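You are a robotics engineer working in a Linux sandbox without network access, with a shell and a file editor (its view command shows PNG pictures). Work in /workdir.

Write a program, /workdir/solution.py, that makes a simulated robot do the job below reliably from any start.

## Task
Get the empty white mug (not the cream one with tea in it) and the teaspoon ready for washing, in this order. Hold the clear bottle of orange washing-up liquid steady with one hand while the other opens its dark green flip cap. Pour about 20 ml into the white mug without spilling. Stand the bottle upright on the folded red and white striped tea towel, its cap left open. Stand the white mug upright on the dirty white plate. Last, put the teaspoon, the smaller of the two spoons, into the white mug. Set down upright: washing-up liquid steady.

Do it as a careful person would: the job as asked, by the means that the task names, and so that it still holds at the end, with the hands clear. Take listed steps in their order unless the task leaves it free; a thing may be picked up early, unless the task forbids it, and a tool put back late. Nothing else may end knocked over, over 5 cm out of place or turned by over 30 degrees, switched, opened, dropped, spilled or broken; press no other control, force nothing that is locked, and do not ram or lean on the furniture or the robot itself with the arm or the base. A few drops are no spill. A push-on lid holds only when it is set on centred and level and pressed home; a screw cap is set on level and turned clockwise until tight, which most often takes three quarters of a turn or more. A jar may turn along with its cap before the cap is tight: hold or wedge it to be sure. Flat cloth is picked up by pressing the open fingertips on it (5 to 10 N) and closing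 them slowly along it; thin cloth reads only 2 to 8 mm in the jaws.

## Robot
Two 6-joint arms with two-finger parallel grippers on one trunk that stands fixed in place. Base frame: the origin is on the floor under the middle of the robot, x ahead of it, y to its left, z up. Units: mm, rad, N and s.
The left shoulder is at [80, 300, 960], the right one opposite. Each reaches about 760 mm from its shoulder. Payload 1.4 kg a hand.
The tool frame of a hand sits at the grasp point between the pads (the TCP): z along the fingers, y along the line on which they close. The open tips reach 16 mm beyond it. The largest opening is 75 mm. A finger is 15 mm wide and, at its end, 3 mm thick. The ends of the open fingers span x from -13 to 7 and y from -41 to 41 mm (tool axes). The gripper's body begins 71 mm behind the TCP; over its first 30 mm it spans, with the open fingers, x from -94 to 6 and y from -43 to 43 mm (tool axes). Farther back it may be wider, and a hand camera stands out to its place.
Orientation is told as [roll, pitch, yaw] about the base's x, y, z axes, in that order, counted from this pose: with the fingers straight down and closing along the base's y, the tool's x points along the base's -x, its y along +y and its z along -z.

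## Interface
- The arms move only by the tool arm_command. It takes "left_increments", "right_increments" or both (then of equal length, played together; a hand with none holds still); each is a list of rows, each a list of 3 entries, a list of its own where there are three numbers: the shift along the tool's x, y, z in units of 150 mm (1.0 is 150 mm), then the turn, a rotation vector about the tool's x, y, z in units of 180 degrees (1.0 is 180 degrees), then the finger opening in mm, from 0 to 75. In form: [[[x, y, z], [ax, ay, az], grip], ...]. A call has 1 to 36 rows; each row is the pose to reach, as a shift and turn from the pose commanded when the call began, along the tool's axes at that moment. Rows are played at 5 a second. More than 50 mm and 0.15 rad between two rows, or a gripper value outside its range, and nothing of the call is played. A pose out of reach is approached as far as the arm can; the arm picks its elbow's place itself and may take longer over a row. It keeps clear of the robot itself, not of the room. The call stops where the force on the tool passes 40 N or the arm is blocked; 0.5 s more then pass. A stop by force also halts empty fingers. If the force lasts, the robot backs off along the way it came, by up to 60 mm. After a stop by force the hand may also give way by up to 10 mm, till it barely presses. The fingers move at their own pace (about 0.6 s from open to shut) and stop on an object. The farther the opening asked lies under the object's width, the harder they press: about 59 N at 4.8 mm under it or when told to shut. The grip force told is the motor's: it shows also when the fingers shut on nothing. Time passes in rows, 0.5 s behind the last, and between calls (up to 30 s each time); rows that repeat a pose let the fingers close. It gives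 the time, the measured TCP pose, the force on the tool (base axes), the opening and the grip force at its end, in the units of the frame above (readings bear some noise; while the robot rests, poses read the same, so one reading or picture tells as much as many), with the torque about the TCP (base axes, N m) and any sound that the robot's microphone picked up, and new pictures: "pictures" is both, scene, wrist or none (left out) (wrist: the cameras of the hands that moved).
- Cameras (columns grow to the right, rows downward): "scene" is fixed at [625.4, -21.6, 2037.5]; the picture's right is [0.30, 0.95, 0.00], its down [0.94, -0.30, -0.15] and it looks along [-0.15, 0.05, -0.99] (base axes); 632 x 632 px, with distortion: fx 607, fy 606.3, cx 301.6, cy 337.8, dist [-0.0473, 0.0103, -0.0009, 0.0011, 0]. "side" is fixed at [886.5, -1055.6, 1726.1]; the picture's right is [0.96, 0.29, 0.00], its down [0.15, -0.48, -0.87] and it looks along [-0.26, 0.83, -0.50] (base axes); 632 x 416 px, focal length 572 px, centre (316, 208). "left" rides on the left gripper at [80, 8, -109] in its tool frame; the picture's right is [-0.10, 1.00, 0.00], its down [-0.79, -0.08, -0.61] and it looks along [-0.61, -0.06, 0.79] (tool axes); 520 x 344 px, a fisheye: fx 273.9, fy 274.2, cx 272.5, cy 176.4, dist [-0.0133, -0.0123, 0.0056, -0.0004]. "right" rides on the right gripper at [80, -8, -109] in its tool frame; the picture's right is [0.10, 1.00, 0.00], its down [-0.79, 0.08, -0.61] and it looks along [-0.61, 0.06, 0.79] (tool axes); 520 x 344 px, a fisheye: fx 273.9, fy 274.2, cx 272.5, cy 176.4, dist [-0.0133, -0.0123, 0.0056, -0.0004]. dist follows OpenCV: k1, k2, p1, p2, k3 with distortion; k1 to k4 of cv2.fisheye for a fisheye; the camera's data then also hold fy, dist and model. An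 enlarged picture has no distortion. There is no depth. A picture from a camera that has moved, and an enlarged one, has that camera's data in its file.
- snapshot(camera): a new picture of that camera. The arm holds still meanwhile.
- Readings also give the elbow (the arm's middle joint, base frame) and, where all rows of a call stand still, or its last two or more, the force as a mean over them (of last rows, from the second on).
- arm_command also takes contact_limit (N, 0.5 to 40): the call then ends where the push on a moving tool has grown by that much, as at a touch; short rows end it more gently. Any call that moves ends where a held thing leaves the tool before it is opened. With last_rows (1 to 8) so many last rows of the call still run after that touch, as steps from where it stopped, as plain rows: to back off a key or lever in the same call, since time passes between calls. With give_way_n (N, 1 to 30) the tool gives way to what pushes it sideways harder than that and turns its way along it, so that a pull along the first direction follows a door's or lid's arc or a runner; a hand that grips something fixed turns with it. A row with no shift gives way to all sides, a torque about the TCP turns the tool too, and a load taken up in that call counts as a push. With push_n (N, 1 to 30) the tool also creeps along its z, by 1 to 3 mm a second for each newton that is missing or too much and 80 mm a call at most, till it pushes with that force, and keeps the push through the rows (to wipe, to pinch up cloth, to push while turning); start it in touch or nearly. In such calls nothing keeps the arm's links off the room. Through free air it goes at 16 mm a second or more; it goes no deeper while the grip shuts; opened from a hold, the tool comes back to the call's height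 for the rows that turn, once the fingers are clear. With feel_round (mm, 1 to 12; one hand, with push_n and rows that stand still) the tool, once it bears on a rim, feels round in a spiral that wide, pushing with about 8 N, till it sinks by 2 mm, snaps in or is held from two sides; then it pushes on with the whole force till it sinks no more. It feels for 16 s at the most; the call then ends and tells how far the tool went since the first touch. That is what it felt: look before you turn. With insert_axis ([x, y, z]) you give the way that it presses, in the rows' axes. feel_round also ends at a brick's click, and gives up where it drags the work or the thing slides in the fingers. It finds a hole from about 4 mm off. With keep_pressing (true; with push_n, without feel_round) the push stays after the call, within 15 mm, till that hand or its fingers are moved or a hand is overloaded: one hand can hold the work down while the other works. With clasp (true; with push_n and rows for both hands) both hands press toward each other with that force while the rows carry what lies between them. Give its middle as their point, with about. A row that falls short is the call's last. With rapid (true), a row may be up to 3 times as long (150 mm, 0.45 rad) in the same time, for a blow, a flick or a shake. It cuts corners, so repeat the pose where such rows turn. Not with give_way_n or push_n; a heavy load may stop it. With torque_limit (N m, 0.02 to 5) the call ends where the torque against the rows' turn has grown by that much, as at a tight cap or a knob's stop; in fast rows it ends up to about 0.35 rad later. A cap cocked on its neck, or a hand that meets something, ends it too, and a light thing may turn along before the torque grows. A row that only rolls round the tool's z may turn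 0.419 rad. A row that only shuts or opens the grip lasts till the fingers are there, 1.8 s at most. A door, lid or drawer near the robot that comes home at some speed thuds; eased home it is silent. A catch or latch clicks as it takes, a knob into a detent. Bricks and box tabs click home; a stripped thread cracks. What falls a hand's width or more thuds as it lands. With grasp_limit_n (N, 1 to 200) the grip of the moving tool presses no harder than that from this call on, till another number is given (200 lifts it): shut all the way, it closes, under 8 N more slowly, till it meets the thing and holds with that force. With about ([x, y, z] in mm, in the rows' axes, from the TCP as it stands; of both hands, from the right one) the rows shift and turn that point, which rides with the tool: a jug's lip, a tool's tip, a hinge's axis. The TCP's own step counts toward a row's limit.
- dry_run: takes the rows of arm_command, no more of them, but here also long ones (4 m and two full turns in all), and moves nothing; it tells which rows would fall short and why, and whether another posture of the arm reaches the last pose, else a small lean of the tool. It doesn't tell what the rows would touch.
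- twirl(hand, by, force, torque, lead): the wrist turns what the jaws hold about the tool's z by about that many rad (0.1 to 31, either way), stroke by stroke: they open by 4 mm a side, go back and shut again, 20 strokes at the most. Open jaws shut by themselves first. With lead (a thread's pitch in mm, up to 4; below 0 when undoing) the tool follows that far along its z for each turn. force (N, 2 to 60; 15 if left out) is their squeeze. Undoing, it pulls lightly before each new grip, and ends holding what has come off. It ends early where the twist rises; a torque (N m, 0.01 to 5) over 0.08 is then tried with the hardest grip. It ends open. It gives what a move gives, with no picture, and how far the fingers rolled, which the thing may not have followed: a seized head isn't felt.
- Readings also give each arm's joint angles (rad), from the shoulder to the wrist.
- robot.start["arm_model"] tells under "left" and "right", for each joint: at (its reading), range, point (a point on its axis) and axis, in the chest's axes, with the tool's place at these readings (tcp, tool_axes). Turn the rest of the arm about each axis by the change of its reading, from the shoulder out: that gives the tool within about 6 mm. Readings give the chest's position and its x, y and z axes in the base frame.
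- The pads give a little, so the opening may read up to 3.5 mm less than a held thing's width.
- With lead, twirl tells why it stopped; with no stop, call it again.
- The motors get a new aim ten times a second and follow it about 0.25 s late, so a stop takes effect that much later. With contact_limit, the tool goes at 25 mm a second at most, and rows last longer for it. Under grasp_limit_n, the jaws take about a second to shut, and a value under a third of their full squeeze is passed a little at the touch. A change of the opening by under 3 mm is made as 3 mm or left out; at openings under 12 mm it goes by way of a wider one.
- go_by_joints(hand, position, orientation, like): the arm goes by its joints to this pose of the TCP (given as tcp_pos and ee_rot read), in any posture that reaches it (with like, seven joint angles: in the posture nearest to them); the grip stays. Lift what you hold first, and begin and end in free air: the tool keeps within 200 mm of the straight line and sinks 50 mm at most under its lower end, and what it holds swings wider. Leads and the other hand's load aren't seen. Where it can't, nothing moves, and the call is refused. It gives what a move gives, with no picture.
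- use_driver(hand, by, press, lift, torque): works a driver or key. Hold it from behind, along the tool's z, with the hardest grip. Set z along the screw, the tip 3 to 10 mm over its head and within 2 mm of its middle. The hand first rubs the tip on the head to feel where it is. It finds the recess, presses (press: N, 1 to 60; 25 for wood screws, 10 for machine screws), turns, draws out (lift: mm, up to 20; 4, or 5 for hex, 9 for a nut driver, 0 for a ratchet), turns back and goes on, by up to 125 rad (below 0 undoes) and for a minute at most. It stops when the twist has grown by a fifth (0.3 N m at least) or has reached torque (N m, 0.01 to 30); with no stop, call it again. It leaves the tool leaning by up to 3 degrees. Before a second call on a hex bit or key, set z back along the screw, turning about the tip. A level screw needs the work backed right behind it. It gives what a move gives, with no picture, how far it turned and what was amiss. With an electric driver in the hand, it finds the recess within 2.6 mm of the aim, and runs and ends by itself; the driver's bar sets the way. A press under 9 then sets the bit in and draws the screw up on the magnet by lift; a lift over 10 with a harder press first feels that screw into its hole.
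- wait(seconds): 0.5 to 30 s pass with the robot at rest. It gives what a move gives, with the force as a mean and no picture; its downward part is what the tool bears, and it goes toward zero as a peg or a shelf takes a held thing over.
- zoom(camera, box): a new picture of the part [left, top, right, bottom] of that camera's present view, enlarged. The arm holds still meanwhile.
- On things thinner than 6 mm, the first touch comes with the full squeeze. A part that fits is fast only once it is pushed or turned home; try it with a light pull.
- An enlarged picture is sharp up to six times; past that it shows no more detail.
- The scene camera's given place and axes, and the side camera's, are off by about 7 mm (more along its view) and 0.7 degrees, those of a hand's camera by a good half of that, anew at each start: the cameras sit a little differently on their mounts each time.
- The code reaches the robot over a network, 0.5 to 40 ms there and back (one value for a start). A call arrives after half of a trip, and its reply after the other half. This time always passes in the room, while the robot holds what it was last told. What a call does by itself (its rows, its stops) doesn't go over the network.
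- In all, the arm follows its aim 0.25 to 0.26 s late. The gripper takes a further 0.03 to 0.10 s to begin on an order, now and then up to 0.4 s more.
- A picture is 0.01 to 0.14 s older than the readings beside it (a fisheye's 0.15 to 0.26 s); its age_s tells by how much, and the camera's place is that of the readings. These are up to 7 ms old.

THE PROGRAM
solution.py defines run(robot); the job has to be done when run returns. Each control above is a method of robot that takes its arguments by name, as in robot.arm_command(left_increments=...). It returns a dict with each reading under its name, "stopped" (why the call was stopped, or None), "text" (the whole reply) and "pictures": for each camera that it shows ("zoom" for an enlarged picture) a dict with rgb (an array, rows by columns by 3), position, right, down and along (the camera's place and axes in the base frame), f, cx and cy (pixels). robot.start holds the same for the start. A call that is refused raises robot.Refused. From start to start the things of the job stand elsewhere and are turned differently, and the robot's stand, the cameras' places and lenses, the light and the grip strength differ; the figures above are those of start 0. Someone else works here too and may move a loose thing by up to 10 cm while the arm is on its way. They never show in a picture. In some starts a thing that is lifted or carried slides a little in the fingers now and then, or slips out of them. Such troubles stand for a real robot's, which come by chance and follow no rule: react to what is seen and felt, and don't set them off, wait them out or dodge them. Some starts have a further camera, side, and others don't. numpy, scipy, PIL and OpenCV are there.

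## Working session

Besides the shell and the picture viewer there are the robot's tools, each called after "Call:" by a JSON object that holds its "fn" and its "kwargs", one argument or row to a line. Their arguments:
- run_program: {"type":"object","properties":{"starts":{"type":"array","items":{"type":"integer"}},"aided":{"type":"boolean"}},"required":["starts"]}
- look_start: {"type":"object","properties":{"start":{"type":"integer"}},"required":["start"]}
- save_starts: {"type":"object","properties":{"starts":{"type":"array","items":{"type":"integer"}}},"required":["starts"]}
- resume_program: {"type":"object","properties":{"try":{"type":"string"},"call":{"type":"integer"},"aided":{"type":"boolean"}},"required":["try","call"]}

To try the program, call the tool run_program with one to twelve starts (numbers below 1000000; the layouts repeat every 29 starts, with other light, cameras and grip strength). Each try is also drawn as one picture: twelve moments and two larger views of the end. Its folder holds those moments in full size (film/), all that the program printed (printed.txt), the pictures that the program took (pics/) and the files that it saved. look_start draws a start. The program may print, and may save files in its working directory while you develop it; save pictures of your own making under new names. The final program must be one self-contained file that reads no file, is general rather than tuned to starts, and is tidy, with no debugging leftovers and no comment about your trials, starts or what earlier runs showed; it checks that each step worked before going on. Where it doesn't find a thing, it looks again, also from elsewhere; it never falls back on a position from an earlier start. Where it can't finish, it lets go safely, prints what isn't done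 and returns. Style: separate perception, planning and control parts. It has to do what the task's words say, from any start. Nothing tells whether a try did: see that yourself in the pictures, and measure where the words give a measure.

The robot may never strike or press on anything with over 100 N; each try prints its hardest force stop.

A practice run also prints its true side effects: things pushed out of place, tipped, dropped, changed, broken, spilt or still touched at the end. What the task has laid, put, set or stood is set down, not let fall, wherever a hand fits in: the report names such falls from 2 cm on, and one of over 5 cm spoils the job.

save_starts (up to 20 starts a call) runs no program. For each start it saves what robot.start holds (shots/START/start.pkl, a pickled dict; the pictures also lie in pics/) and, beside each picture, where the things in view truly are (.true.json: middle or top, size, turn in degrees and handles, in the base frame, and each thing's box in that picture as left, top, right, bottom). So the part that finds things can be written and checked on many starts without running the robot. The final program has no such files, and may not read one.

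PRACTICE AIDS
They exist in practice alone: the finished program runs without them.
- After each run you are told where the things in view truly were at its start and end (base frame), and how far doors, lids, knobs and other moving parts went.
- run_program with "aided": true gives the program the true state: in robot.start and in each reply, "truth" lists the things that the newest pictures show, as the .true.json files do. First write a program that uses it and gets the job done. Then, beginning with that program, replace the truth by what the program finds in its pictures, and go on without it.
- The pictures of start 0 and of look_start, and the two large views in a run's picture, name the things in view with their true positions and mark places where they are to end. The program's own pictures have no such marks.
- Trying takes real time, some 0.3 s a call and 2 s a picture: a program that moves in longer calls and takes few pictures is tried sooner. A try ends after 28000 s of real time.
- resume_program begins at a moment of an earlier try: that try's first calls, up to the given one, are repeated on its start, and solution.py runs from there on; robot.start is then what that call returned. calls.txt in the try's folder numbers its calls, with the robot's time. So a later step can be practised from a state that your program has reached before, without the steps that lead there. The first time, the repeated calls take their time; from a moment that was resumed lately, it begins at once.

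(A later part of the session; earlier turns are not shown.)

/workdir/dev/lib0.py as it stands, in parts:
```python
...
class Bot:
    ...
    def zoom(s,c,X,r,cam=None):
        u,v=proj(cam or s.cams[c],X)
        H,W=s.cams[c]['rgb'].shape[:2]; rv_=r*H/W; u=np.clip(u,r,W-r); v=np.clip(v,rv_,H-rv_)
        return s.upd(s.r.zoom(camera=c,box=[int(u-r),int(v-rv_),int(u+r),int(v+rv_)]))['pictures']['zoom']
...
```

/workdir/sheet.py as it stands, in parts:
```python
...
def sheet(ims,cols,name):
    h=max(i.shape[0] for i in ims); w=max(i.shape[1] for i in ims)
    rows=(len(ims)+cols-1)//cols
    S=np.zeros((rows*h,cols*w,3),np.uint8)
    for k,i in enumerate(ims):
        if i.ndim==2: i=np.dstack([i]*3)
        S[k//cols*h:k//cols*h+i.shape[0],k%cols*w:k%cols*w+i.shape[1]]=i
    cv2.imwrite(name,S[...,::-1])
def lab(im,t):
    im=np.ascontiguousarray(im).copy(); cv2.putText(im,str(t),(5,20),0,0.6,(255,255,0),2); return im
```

Call:
{"fn": "run_program", "kwargs": {
  "starts": [0,1,4,6,8,9],
  "aided": true
}}

```text
start 0: the program ran to its end; ended at 115 s after 75 calls; force stops 0; side effects: spilled 9 ml or g; washing up liquid is still touched; something was spilt; picture: runs/038_start0/film.png
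truly, at the start (base frame, mm): washing-up liquid bottle middle [597.0, 171.0, 1007.0], turned -101.0 degrees; flip lid middle [596.0, 171.0, 1118.0], turned to -0.0 degrees (shut 0.0, open 150.0); mug middle [479.0, 218.0, 947.0], turned 23.0 degrees; folded tea towel middle [761.0, 1.0, 908.0], turned 43.0 degrees; side plate middle [517.0, -78.0, 910.0], turned 10.0 degrees; teaspoon middle [453.0, -276.0, 907.0], turned -167.0 degrees; cutlery drawer middle [609.0, 150.0, 754.0], slid to 0.0 (shut 0.0, open 400.0); tumbler middle [600.0, -570.0, 946.0], turned -90.0 degrees; food cupboard door middle [424.0, -351.0, 503.0], turned to 0.0 degrees (shut 0.0, open 100.0); utensil drawer middle [608.0, 150.0, 600.0], slid to 0.0 (shut 0.0, open 400.0); mug middle [740.0, -370.0, 947.0], turned -125.0 degrees
truly, at the end (base frame, mm): washing-up liquid bottle middle [610.0, 104.0, 1049.0], turned -128.0 degrees; flip lid middle [634.0, 87.0, 1161.0], turned to 147.0 degrees (shut 0.0, open 150.0); mug middle [479.0, 218.0, 947.0], turned 23.0 degrees; folded tea towel middle [761.0, 1.0, 908.0], turned 43.0 degrees; side plate middle [517.0, -78.0, 910.0], turned 10.0 degrees; teaspoon middle [453.0, -276.0, 907.0], turned -167.0 degrees; cereal bowl middle [815.0, 215.0, 934.0], turned -90.0 degrees; cutlery drawer middle [609.0, 150.0, 754.0], slid to 0.0 (shut 0.0, open 400.0); spoon middle [755.0, 335.0, 909.0], turned -16.0 degrees; mug middle [780.0, -210.0, 947.0], turned -70.0 degrees; fork middle [775.0, 425.0, 911.0], turned 18.0 degrees; teapot lid middle [1031.0, 96.0, 1029.0], turned -78.0 degrees; teapot middle [1030.0, 100.0, 959.0], turned -78.0 degrees
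truly, parts that move: flip lid turns from 0 (shut) to 150 (open) degrees: -0 at the start, -0 to 147 on the way, 147 at the end; cutlery drawer slides from 0 (shut) to 400 (open) mm: 0 at the start, 0 to 0 on the way, 0 at the end; food cupboard door turns from 0 (shut) to 100 (open) degrees: 0 at the start, 0 to 0 on the way, 0 at the end; utensil drawer slides from 0 (shut) to 400 (open) mm: 0 at the start, 0 to 0 on the way, 0 at the end
[5 9s] note plate (530,-81,900,0) 0.79  
[5 9s] note towel (774,0,900,45) 0.94  
[6 9s] note bottle (608,169,900,-100) 0.72 lid 0 [ 597  171 1007] y-101.0 t0
[7 9s] note mug (474,208,900,23) 0.83  [479 218 947] y23.0 t0
[8 9s] tint 0.04 n132
[9 9s] note spoon (468,-280,899,-167) 0.64  [ 453 -276  907] y-167.0 t0
[21 32s] sight right bottle 0.40 [ 1.3 -5.3 -1.6] [-0.9 -0.7  2.3] sd [6.4 5.3 5. ] chi 2
[31 43s] gripped right bottle  y69 p0 gap 45.6 miss [0.8 1.3 1.1]
[34 48s] lifted bottle w 2.8 z 934.0 gap 45.6
[44 61s] set bottle (520,82,900,-82) miss [-0.4  4.2 -1.7]
[60 76s] shut 28.9
[67 94s] note bottle (519,82,900,-83) 0.60 lid 145 [ 506   86 1007] y-84.0 t1
[68 98s] lifted bottle w 3.2 z 930.0 gap 45.6
[70 101s] confirm mug 96 0.78/0.78
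[73 111s] BEAT rows 15 dt 3.50 tilt before 72.2 after 72.1
[75 115s] tint 0.97 n132
[75 115s] cpu 8

start 1: the program ran to its end; ended at 234 s after 162 calls; force stops 0; side effects: spilled 9 ml or g; washing up liquid is still touched; something was spilt; picture: runs/038_start1/film.png
truly, at the start (base frame, mm): washing-up liquid bottle middle [552.0, 100.0, 1007.0], turned 33.0 degrees; flip lid middle [553.0, 99.0, 1118.0], turned to -0.0 degrees (shut 0.0, open 150.0); mug middle [584.0, 368.0, 947.0], turned 82.0 degrees; folded tea towel middle [723.0, -13.0, 908.0], turned -165.0 degrees; side plate middle [500.0, -108.0, 910.0], turned 88.0 degrees; teaspoon middle [582.0, -306.0, 907.0], turned -173.0 degrees; cutlery drawer middle [609.0, 150.0, 754.0], slid to 0.0 (shut 0.0, open 400.0); tumbler middle [600.0, -570.0, 946.0], turned -90.0 degrees; food cupboard door middle [424.0, -351.0, 503.0], turned to 0.0 degrees (shut 0.0, open 100.0); utensil drawer middle [608.0, 150.0, 600.0], slid to 0.0 (shut 0.0, open 400.0)
truly, at the end (base frame, mm): washing-up liquid bottle middle [621.0, 533.0, 1042.0], turned -9.0 degrees; flip lid middle [626.0, 562.0, 1153.0], turned to 150.0 degrees (shut 0.0, open 150.0); mug middle [584.0, 368.0, 947.0], turned 82.0 degrees; folded tea towel middle [723.0, -13.0, 908.0], turned -165.0 degrees; side plate middle [500.0, -108.0, 910.0], turned 88.0 degrees; teaspoon middle [582.0, -306.0, 907.0], turned -173.0 degrees; milk pan middle [760.0, 620.0, 949.0], turned 90.0 degrees; fork middle [775.0, 425.0, 911.0], turned 18.0 degrees; spoon middle [755.0, 335.0, 909.0], turned -16.0 degrees; used juice glass middle [960.0, 390.0, 946.0], turned -90.0 degrees; cereal bowl middle [815.0,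 215.0, 934.0], turned -90.0 degrees; slice of bread middle [979.0, 620.0, 918.0]; lid middle [780.0, 900.0, 999.0], turned -80.0 degrees; orange marmalade jar middle [780.0, 900.0, 951.0], turned -80.0 degrees; plastic board middle [995.0, 685.0, 905.0], turned -90.0 degrees
truly, parts that move: flip lid turns from 0 (shut) to 150 (open) degrees: -0 at the start, -0 to 150 on the way, 150 at the end; cutlery drawer slides from 0 (shut) to 400 (open) mm: 0 at the start, 0 to 0 on the way, 0 at the end; food cupboard door turns from 0 (shut) to 100 (open) degrees: 0 at the start, 0 to 0 on the way, 0 at the end; utensil drawer slides from 0 (shut) to 400 (open) mm: 0 at the start, 0 to 0 on the way, 0 at the end
[5 9s] note plate (512,-114,899,0) 0.83  
[5 9s] note towel (736,-18,900,14) 0.93  
[6 9s] note bottle (562,94,899,34) 0.70 lid 0 [ 552  100 1007] y33.0 t0
[7 9s] note mug (591,344,899,83) 0.81  [584 368 947] y82.0 t0
[8 9s] tint 0.06 n126
[9 9s] note spoon (592,-313,900,-172) 0.68  [ 582 -306  907] y-173.0 t0
[24 38s] sight right bottle 0.54 [10.5  6.6 -3. ] [ 2.6  3.6 -3. ] sd [5.2 5.1 4.4] chi 19
[32 47s] gripped right bottle  y33 p0 gap 45.1 miss [-0.4 -1.1  0.9]
[37 54s] lifted bottle w 2.5 z 935.0 gap 45.1
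[44 63s] set bottle (598,88,900,0) miss [ 3.6 -0.6  0.9]
[49 71s] note bottle (588,90,899,-1) 0.70 lid 0 [ 578   96 1007] y-1.0 t0
[65 89s] gripped left bottle  y8 p0 gap 46.2 miss [ 0.6 -1.6  0.2]
[68 94s] lifted bottle w 2.8 z 935.0 gap 46.0
[75 105s] set bottle (490,46,900,-84) miss [ 4.  -4.2  1. ]
[79 110s] sight right bottle 0.33 [-5.4  1.8 -1.2] [-0.2  0.2 -0. ] sd [6.  4.4 4.9] chi 1
[91 121s] TROUBLE the fingers missed the lid
Looking again, as the fingers missed the lid.
[99 136s] note bottle (500,55,899,-83) 0.71 lid 0 [ 490   61 1007] y-83.0 t0
[124 165s] gripped left bottle  y-74 p0 gap 45.8 miss [ 0.2 -0.7  0.4]
[127 170s] lifted bottle w 2.7 z 931.0 gap 45.8
[134 178s] set bottle (466,40,900,-88) miss [ 3.2 -2.1  0.1]
[138 183s] sight right bottle 0.37 [-0.5  1.8 -3.3] [-0.5  0.   2.3] sd [5.6 4.6 4.9] chi 1
[147 192s] shut 28.6
[154 211s] note bottle (461,41,899,-86) 0.51 lid 145 [ 455   47 1007] y-85.0 t2
[155 215s] lifted bottle w 2.9 z 932.0 gap 45.6
[157 221s] confirm mug 96 0.76/0.76
[160 230s] BEAT rows 15 dt 3.50 tilt before 71.8 after 71.5
[162 234s] tint 0.76 n126
[162 234s] cpu 21

start 4: the program ran to its end; ended at 161 s after 104 calls; force stops 0; side effects: spilled 11 ml or g; washing up liquid is still touched; something was spilt; picture: runs/038_start4/film.png
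truly, at the start (base frame, mm): washing-up liquid bottle middle [531.0, 158.0, 1007.0], turned 2.0 degrees; flip lid middle [531.0, 157.0, 1118.0], turned to -0.0 degrees (shut 0.0, open 150.0); mug middle [545.0, 373.0, 947.0], turned -22.0 degrees; folded tea towel middle [763.0, 23.0, 908.0], turned 99.0 degrees; side plate middle [497.0, -109.0, 910.0], turned 167.0 degrees; teaspoon middle [476.0, -344.0, 907.0], turned 144.0 degrees; cutlery drawer middle [609.0, 150.0, 754.0], slid to 0.0 (shut 0.0, open 400.0); tumbler middle [600.0, -570.0, 946.0], turned -90.0 degrees; food cupboard door middle [424.0, -351.0, 503.0], turned to 0.0 degrees (shut 0.0, open 100.0); utensil drawer middle [608.0, 150.0, 600.0], slid to 0.0 (shut 0.0, open 400.0); mug middle [740.0, -370.0, 947.0], turned -125.0 degrees
truly, at the end (base frame, mm): washing-up liquid bottle middle [558.0, 568.0, 1041.0], turned -5.0 degrees; flip lid middle [561.0, 597.0, 1154.0], turned to 143.5 degrees (shut 0.0, open 150.0); mug middle [545.0, 373.0, 947.0], turned -22.0 degrees; folded tea towel middle [763.0, 23.0, 908.0], turned 99.0 degrees; side plate middle [497.0, -109.0, 910.0], turned 167.0 degrees; teaspoon middle [476.0, -344.0, 907.0], turned 144.0 degrees; milk pan middle [760.0, 620.0, 949.0], turned 90.0 degrees; fork middle [775.0, 425.0, 911.0], turned 18.0 degrees; spoon middle [755.0, 335.0, 909.0], turned -16.0 degrees; lid middle [780.0, 900.0, 999.0], turned -80.0 degrees; orange marmalade jar middle [780.0, 900.0, 951.0], turned -80.0 degrees
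truly, parts that move: flip lid turns from 0 (shut) to 150 (open) degrees: -0 at the start, -0 to 143.5 on the way, 143.5 at the end; cutlery drawer slides from 0 (shut) to 400 (open) mm: 0 at the start, 0 to 0 on the way, 0 at the end; food cupboard door turns from 0 (shut) to 100 (open) degrees: 0 at the start, 0 to 0 on the way, 0 at the end; utensil drawer slides from 0 (shut) to 400 (open) mm: 0 at the start, 0 to 0 on the way, 0 at the end
[5 9s] note plate (531,-104,900,0) 0.85  
[5 9s] note towel (796,30,900,10) 0.94  
[6 9s] note bottle (559,162,900,1) 0.61 lid 0 [ 531  158 1007] y2.0 t0
[7 9s] note mug (557,384,900,-20) 0.79  [545 373 947] y-22.0 t0
[8 9s] tint -0.02 n192
[9 9s] note spoon (511,-335,899,144) 0.55  [ 476 -344  907] y144.0 t0
[31 43s] gripped left bottle  y12 p0 gap 45.8 miss [-1.6 -2.  -1. ]
[34 48s] lifted bottle w 3.0 z 930.0 gap 45.8
[41 59s] set bottle (502,70,900,-84) miss [ 4.3 -0.8  1.2]
[45 65s] sight right bottle 0.30 [ 2.6 -2.1 -2.2] [-0.1  0.9 -0. ] sd [5.7 4.8 4.8] chi 1
[54 75s] shut 28.6
[61 94s] NOTSEEN bottle (503,78,899,-79) 0.36 lid 119 [ 476   74 1007] y-81.0 t1
[61 94s] TROUBLE the lid is not seen to be open
Looking again, as the lid is not seen to be open.
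[67 103s] note bottle (508,77,899,-77) 0.43 lid 119 [ 478   74 1007] y-81.0 t0
[95 136s] gripped left bottle  y-69 p0 gap 45.8 miss [-1.   0.4 -0.6]
[96 139s] lifted bottle w 3.1 z 934.0 gap 45.8
[98 146s] confirm mug 96 0.73/0.72
[102 157s] BEAT rows 15 dt 3.70 tilt before 72.1 after 71.5
[104 161s] cpu 14

start 6: the program ran to its end; ended at 113 s after 70 calls; force stops 0; side effects: spilled 12 ml or g; washing up liquid is still touched; something was spilt; picture: runs/038_start6/film.png
truly, at the start (base frame, mm): washing-up liquid bottle middle [481.0, 16.0, 1007.0], turned -10.0 degrees; flip lid middle [481.0, 15.0, 1118.0], turned to -0.0 degrees (shut 0.0, open 150.0); mug middle [514.0, 175.0, 947.0], turned 33.0 degrees; folded tea towel middle [749.0, -61.0, 908.0], turned 126.0 degrees; side plate middle [468.0, -175.0, 910.0], turned 6.0 degrees; teaspoon middle [492.0, -377.0, 907.0], turned -160.0 degrees; cutlery drawer middle [559.0, 100.0, 754.0], slid to 0.0 (shut 0.0, open 400.0); food cupboard door middle [374.0, -401.0, 503.0], turned to 0.0 degrees (shut 0.0, open 100.0); tumbler middle [550.0, -620.0, 946.0], turned -90.0 degrees; mug middle [690.0, -420.0, 947.0], turned -125.0 degrees; utensil drawer middle [558.0, 100.0, 600.0], slid to 0.0 (shut 0.0, open 400.0); mug middle [730.0, -260.0, 947.0], turned -70.0 degrees; spoon middle [705.0, 285.0, 909.0], turned -16.0 degrees; fork middle [725.0, 375.0, 911.0], turned 18.0 degrees
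truly, at the end (base frame, mm): washing-up liquid bottle middle [416.0, 330.0, 1053.0], turned 28.0 degrees; flip lid middle [401.0, 355.0, 1164.0], turned to 150.0 degrees (shut 0.0, open 150.0); mug middle [514.0, 175.0, 947.0], turned 33.0 degrees; folded tea towel middle [749.0, -61.0, 908.0], turned 126.0 degrees; side plate middle [468.0, -175.0, 910.0], turned 6.0 degrees; teaspoon middle [492.0, -377.0, 907.0], turned -160.0 degrees; spoon middle [705.0, 285.0, 909.0], turned -16.0 degrees; fork middle [725.0, 375.0, 911.0], turned 18.0 degrees; milk pan middle [710.0, 570.0, 949.0], turned 90.0 degrees; cereal bowl middle [765.0, 165.0, 934.0], turned -90.0 degrees; cutlery drawer middle [559.0, 100.0, 754.0], slid to 0.0 (shut 0.0, open 400.0)
truly, parts that move: flip lid turns from 0 (shut) to 150 (open) degrees: -0 at the start, -0 to 150 on the way, 150 at the end; cutlery drawer slides from 0 (shut) to 400 (open) mm: 0 at the start, 0 to 0 on the way, 0 at the end; food cupboard door turns from 0 (shut) to 100 (open) degrees: 0 at the start, 0 to 0 on the way, 0 at the end; utensil drawer slides from 0 (shut) to 400 (open) mm: 0 at the start, 0 to 0 on the way, 0 at the end
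[5 9s] note plate (474,-176,899,0) 0.77  
[5 9s] note towel (754,-60,900,35) 0.95  
[6 9s] note bottle (485,15,900,-11) 0.71 lid 0 [ 481   16 1007] y-10.0 t0
[7 9s] note mug (501,165,899,32) 0.79  [514 175 947] y33.0 t0
[8 9s] tint 0.06 n41
[9 9s] note spoon (499,-380,900,-158) 0.67  [ 492 -377  907] y-160.0 t0
[30 42s] gripped left bottle  y-11 p0 gap 45.6 miss [ 0.7 -0.2  1.2]
[33 47s] lifted bottle w 2.6 z 934.0 gap 45.6
[40 57s] set bottle (394,40,900,-66) miss [ 2.7 -1.9 -0.7]
[44 62s] sight right bottle 0.32 [ 0.9  5.2 -6.7] [-0.2  2.2 -1.9] sd [6.1 4.6 4.8] chi 3
[55 72s] shut 28.7
[62 91s] note bottle (390,43,899,-62) 0.50 lid 145 [ 389   45 1007] y-65.0 t1
[63 94s] lifted bottle w 2.8 z 935.0 gap 45.5
[65 99s] confirm mug 96 0.78/0.78
[68 109s] BEAT rows 15 dt 3.50 tilt before 71.7 after 72.6
[70 113s] tint 0.88 n41
[70 113s] cpu 9

start 8: the program ran to its end; ended at 274 s after 194 calls; force stops 0; side effects: spilled 12 ml or g; washing up liquid is still touched; something was spilt; picture: runs/038_start8/film.png
truly, at the start (base frame, mm): washing-up liquid bottle middle [440.0, 146.0, 1007.0], turned -30.0 degrees; flip lid middle [439.0, 145.0, 1118.0], turned to -0.0 degrees (shut 0.0, open 150.0); mug middle [463.0, 447.0, 947.0], turned 102.0 degrees; folded tea towel middle [683.0, 62.0, 908.0], turned -134.0 degrees; side plate middle [446.0, -65.0, 910.0], turned -178.0 degrees; teaspoon middle [501.0, -285.0, 907.0], turned 23.0 degrees; cutlery drawer middle [559.0, 200.0, 754.0], slid to 0.0 (shut 0.0, open 400.0); tumbler middle [550.0, -520.0, 946.0], turned -90.0 degrees; food cupboard door middle [374.0, -301.0, 503.0], turned to 0.0 degrees (shut 0.0, open 100.0); mug middle [690.0, -320.0, 947.0], turned -125.0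 degrees; utensil drawer middle [558.0, 200.0, 600.0], slid to 0.0 (shut 0.0, open 400.0); spoon middle [705.0, 385.0, 909.0], turned -16.0 degrees; mug middle [730.0, -160.0, 947.0], turned -70.0 degrees
truly, at the end (base frame, mm): washing-up liquid bottle middle [304.0, 530.0, 1062.0], turned 55.0 degrees; flip lid middle [275.0, 550.0, 1172.0], turned to 150.0 degrees (shut 0.0, open 150.0); mug middle [463.0, 447.0, 947.0], turned 102.0 degrees; folded tea towel middle [683.0, 62.0, 908.0], turned -134.0 degrees; side plate middle [446.0, -65.0, 910.0], turned -178.0 degrees; teaspoon middle [501.0, -285.0, 907.0], turned 23.0 degrees; tumbler middle [550.0, -520.0, 946.0], turned -90.0 degrees; mug middle [690.0, -320.0, 947.0], turned -125.0 degrees
truly, parts that move: flip lid turns from 0 (shut) to 150 (open) degrees: -0 at the start, -0 to 150 on the way, 150 at the end; cutlery drawer slides from 0 (shut) to 400 (open) mm: 0 at the start, 0 to 0 on the way, 0 at the end; food cupboard door turns from 0 (shut) to 100 (open) degrees: 0 at the start, 0 to 0 on the way, 0 at the end; utensil drawer slides from 0 (shut) to 400 (open) mm: 0 at the start, 0 to 0 on the way, 0 at the end; kettle switch turns from 0 (shut) to 14 (open) degrees: 0 at the start, 0 to 0 on the way, 0 at the end
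[5 9s] note plate (434,-62,900,0) 0.84  
[5 9s] note towel (670,64,900,45) 0.92  
[6 9s] note bottle (430,151,900,-31) 0.63 lid 0 [ 440  146 1007] y-30.0 t0
[7 9s] note mug (458,433,899,101) 0.82  [463 447 947] y102.0 t0
[8 9s] tint 0.03 n180
[9 9s] note spoon (488,-281,900,22) 0.66  [ 501 -285  907] y23.0 t0
[30 41s] gripped left bottle  y-31 p0 gap 45.6 miss [-1.3  0.8  0.9]
[31 44s] lifted bottle w 3.3 z 933.0 gap 45.6
[38 56s] set bottle (424,-224,900,-100) miss [ 0.5 -4.   6.6]
[55 73s] shut 28.5
[56 78s] TROUBLE the right arm stopped: stopped in row 21 (right hand): the held thing left the tool; the commanded pose is now the measured one
Looking again, as the right arm stopped: stopped in row 21 (right hand): the held thing left the tool; the commanded pose is now the measured one.
[65 92s] NOTSEEN bottle (416,-222,900,-99) 0.33 lid 0 [ 427 -225 1007] y-100.0 t0
[70 99s] note bottle (424,-230,900,-122) 0.47 lid 0 [ 427 -225 1007] y-100.0 t0
[94 131s] sight right cap 0.37 [-4.9  0.7 -5.1] [ 0.6  0.7 -3.7] sd [4.2 4.3 3.3] chi 2
[98 135s] gripped right bottle NECK y-17 p0 gap 33.0 miss [-0.6  0.2  0.8]
[99 138s] TROUBLE the bottle has slipped
Looking again, as the bottle has slipped.
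[105 144s] note bottle (407,-225,899,-100) 0.39 lid 45 [ 419 -230 1007] y-98.0 t0
[134 182s] gripped left bottle  y-98 p0 gap 45.6 miss [ 2.7  1.3 -1.9]
[141 189s] sight right cap 0.33 [-2.4  0.4 -1.8] [0.2 0.4 0.6] sd [4.3 4.4 3.1] chi 0
[150 201s] NOTSEEN bottle (403,-224,899,-96) 0.37 lid 145 [ 418 -230 1007] y-98.0 t0
[150 201s] TROUBLE the lid is not seen to be open
Looking again, as the lid is not seen to be open.
[184 247s] gripped left bottle  y-95 p0 gap 45.6 miss [-0.7  1.3 -0.7]
[185 250s] lifted bottle w 3.3 z 932.0 gap 45.6
[188 259s] confirm mug 96 0.71/0.71
[192 270s] BEAT rows 15 dt 3.60 tilt before 72.9 after 72.7
[194 274s] tint 0.68 n180
[194 274s] cpu 27

start 9: the program ran to its end; ended at 141 s after 92 calls; force stops 0; side effects: spilled 14 ml or g; washing up liquid is still touched; something was spilt; picture: runs/038_start9/film.png
truly, at the start (base frame, mm): washing-up liquid bottle middle [500.0, 98.0, 1007.0], turned 26.0 degrees; flip lid middle [501.0, 97.0, 1118.0], turned to -0.0 degrees (shut 0.0, open 150.0); mug middle [531.0, 391.0, 947.0], turned 112.0 degrees; folded tea towel middle [770.0, 70.0, 908.0], turned -90.0 degrees; side plate middle [580.0, -70.0, 910.0], turned -90.0 degrees; teaspoon middle [502.0, -249.0, 907.0], turned 150.0 degrees; cutlery drawer middle [659.0, 200.0, 754.0], slid to 0.0 (shut 0.0, open 400.0); tumbler middle [650.0, -520.0, 946.0], turned -90.0 degrees; food cupboard door middle [474.0, -301.0, 503.0], turned to 0.0 degrees (shut 0.0, open 100.0); utensil drawer middle [658.0, 200.0, 600.0], slid to 0.0 (shut 0.0, open 400.0); mug middle [790.0, -320.0, 947.0], turned -125.0 degrees; spoon middle [805.0, 385.0, 909.0], turned -16.0 degrees
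truly, at the end (base frame, mm): washing-up liquid bottle middle [477.0, 199.0, 1044.0], turned 168.0 degrees; flip lid middle [468.0, 172.0, 1155.0], turned to 150.0 degrees (shut 0.0, open 150.0); mug middle [531.0, 391.0, 947.0], turned 112.0 degrees; folded tea towel middle [770.0, 70.0, 908.0], turned -90.0 degrees; side plate middle [580.0, -70.0, 910.0], turned -90.0 degrees; teaspoon middle [502.0, -249.0, 907.0], turned 150.0 degrees; cutlery drawer middle [659.0, 200.0, 754.0], slid to 0.0 (shut 0.0, open 400.0); cereal bowl middle [865.0, 265.0, 934.0], turned -90.0 degrees; spoon middle [805.0, 385.0, 909.0], turned -16.0 degrees; tumbler middle [650.0, -520.0, 946.0], turned -90.0 degrees
truly, parts that move: flip lid turns from 0 (shut) to 150 (open) degrees: -0 at the start, -0 to 150 on the way, 150 at the end; cutlery drawer slides from 0 (shut) to 400 (open) mm: 0 at the start, 0 to 0 on the way, 0 at the end; food cupboard door turns from 0 (shut) to 100 (open) degrees: 0 at the start, 0 to 0 on the way, 0 at the end; utensil drawer slides from 0 (shut) to 400 (open) mm: 0 at the start, 0 to 0 on the way, 0 at the end
[5 10s] note plate (592,-86,900,0) 0.84  
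[5 10s] note towel (782,54,900,0) 0.96  
[6 10s] note bottle (510,85,900,24) 0.58 lid 0 [ 500   98 1007] y26.0 t0
[7 10s] note mug (549,362,900,113) 0.67  [531 391 947] y112.0 t0
[8 10s] tint 0.03 n139
[9 10s] note spoon (510,-266,899,149) 0.65  [ 502 -249  907] y150.0 t0
[16 24s] sight right plate 0.86 [ 2.7 22.4 29.2] [ 1.5 -6.8 -0.1] sd [17.5 18.7 16.6] chi 13
[31 44s] gripped left bottle NECK y-65 p20 gap 33.1 miss [-0.7 -1.4 -1. ]
[33 49s] lifted bottle w 2.8 z 935.0 gap 33.1
[40 60s] set bottle (526,88,900,110) miss [ 5.6 -1.   1.1]
[45 67s] note bottle (529,75,900,110) 0.56 lid 0 [ 519   88 1007] y112.0 t0
[60 83s] gripped left bottle  y-57 p0 gap 45.9 miss [ 0.3 -0.7 -0.5]
[77 102s] shut 28.9
[84 121s] note bottle (529,75,899,115) 0.44 lid 145 [ 519   88 1007] y116.0 t0
[85 124s] lifted bottle w 3.1 z 935.0 gap 45.6
[87 127s] confirm mug 96 0.76/0.76
[90 137s] BEAT rows 15 dt 3.50 tilt before 71.8 after 71.8
[92 141s] cpu 13
```

```bash
cd /workdir && cat pics.py sheet.py dev/show.py; ls runs/038_start0/pics | tail -5; ls runs/038_start0/film
```

```text
import sys,glob,os
from sheet import *
d=sys.argv[1]
if not os.path.isdir(d): d=sorted(glob.glob('runs/'+d+'*'))[-1]
cols=int(sys.argv[2]); fs=sorted(glob.glob(d+'/pics/*.png'))
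fs=[f for f in fs if not os.path.basename(f).startswith('000')]
sel=sys.argv[3:] 
if sel:
    out=[]
    for x in sel:
        if ':' in x: a,b=x.split(':'); out+=[f for f in fs if int(a or 0)<=int(os.path.basename(f).split('_')[0])<=int(b or 9999)]
        else: out+=[f for f in fs if x in os.path.basename(f)]
    fs=out
ims=[lab(cv2.imread(f)[...,::-1],os.path.basename(f)[:-4]) for f in fs]
print(len(ims)); sheet(ims,cols,'view/a.png')
im=cv2.imread('view/a.png'); s=min(1,1900/max(im.shape[:2])); cv2.imwrite('view/a.png',cv2.resize(im,None,fx=s,fy=s,interpolation=cv2.INTER_AREA))
import pickle,cv2,numpy as np,sys,json
def load(i): return pickle.load(open(f'shots/{i}/start.pkl','rb'))
def sheet(ims,cols,name):
    h=max(i.shape[0] for i in ims); w=max(i.shape[1] for i in ims)
    rows=(len(ims)+cols-1)//cols
    S=np.zeros((rows*h,cols*w,3),np.uint8)
    for k,i in enumerate(ims):
        if i.ndim==2: i=np.dstack([i]*3)
        S[k//cols*h:k//cols*h+i.shape[0],k%cols*w:k%cols*w+i.shape[1]]=i
    cv2.imwrite(name,S[...,::-1])
def lab(im,t):
    im=np.ascontiguousarray(im).copy(); cv2.putText(im,str(t),(5,20),0,0.6,(255,255,0),2); return im
import sys,glob
for f in ('10_head','20_perception'): exec(open(f'src/{f}.py').read())
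from sheet import *
def logs(pats):
    out=[]
    for p in pats:
        for f in sorted(glob.glob(f'runs/{p}*/log.pkl')):
            out+=[dict(L,run=f.split('/')[1].replace('_start','/')) for L in pickle.load(open(f,'rb'))]
    return out
def draw(L,found=None,outline=None,text=None,size=316,rad_=None):
    v=View(L['picture'],L['camera']); o=L['outline']; c=transform(L['pose'],o.mean((0,1))); h=rad_ or min(v.size[1]/2,max(30*v.scale(c),0.8*np.ptp(v.project(transform(L['pose'],o[:,0])),axis=0).max()))
    u=v.project(c); k=size/(2*h); M=np.array([[k,0,size/2-k*u[0]],[0,k,size/2-k*u[1]]]); im=cv2.warpAffine(L['picture']['rgb'],M,(size,size),flags=cv2.INTER_CUBIC); im=np.uint8(255*(im/255.)**.7)
    for P,oo,col in ((L['pose'],o,(255,0,255)),(L['found'] if found is None else found,o if outline is None else outline,(0,255,0))):
        for p in v.project(transform(P,oo[::2,0])): cv2.circle(im,tuple(np.int32(M@[*p,1]+.5)),1,col,-1)
    return lab(im,text or '%s c%d %.2f'%(L['run'],L['call'],L['score']))
if __name__=='__main__':
    Ls=[L for L in logs(sys.argv[2:]) if sys.argv[1] in ('all',L['name'])]
    sheet([draw(L) for L in Ls[:20]],5,'view/a.png')
def pic(f):
    import json
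    d=json.load(open('runs/'+f+'.json')); d['rgb']=np.ascontiguousarray(cv2.imread('runs/'+f+'.png')[...,::-1])
    for k in ('position','right','down','along'): d[k]=np.array(d[k])
    return d
082_zoom.png
086_scene.json
086_scene.png
093_zoom.json
093_zoom.png
00_0s.png
01_9s.png
02_23s.png
03_35s.png
04_46s.png
05_58s.png
06_64s.png
07_75s.png
08_88s.png
09_101s.png
10_107s.png
11_115s.png
```

View /workdir/runs/038_start0/film.png

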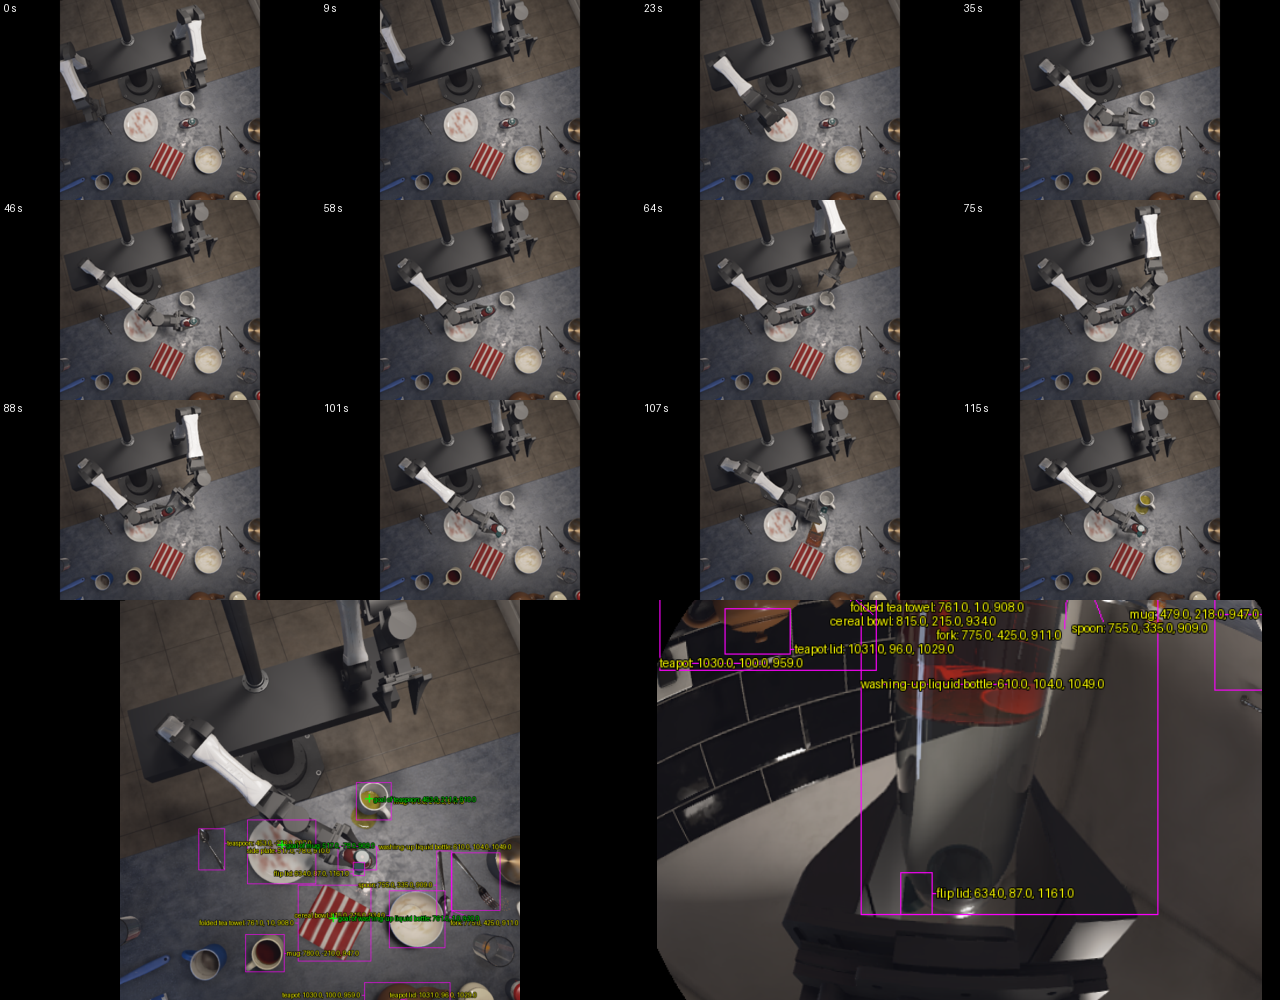

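```bash
cd /workdir && python3 -c "
import glob,cv2
from sheet import *
ims=[]
for s in (0,1,4,6,8,9):
    f=sorted(glob.glob(f'runs/038_start{s}/pics/*zoom.png'))[-1]; ims.append(lab(cv2.resize(cv2.imread(f)[...,::-1],(420,420)),s))
sheet(ims,3,'view/a.png')"
```

```text
(no output)
```

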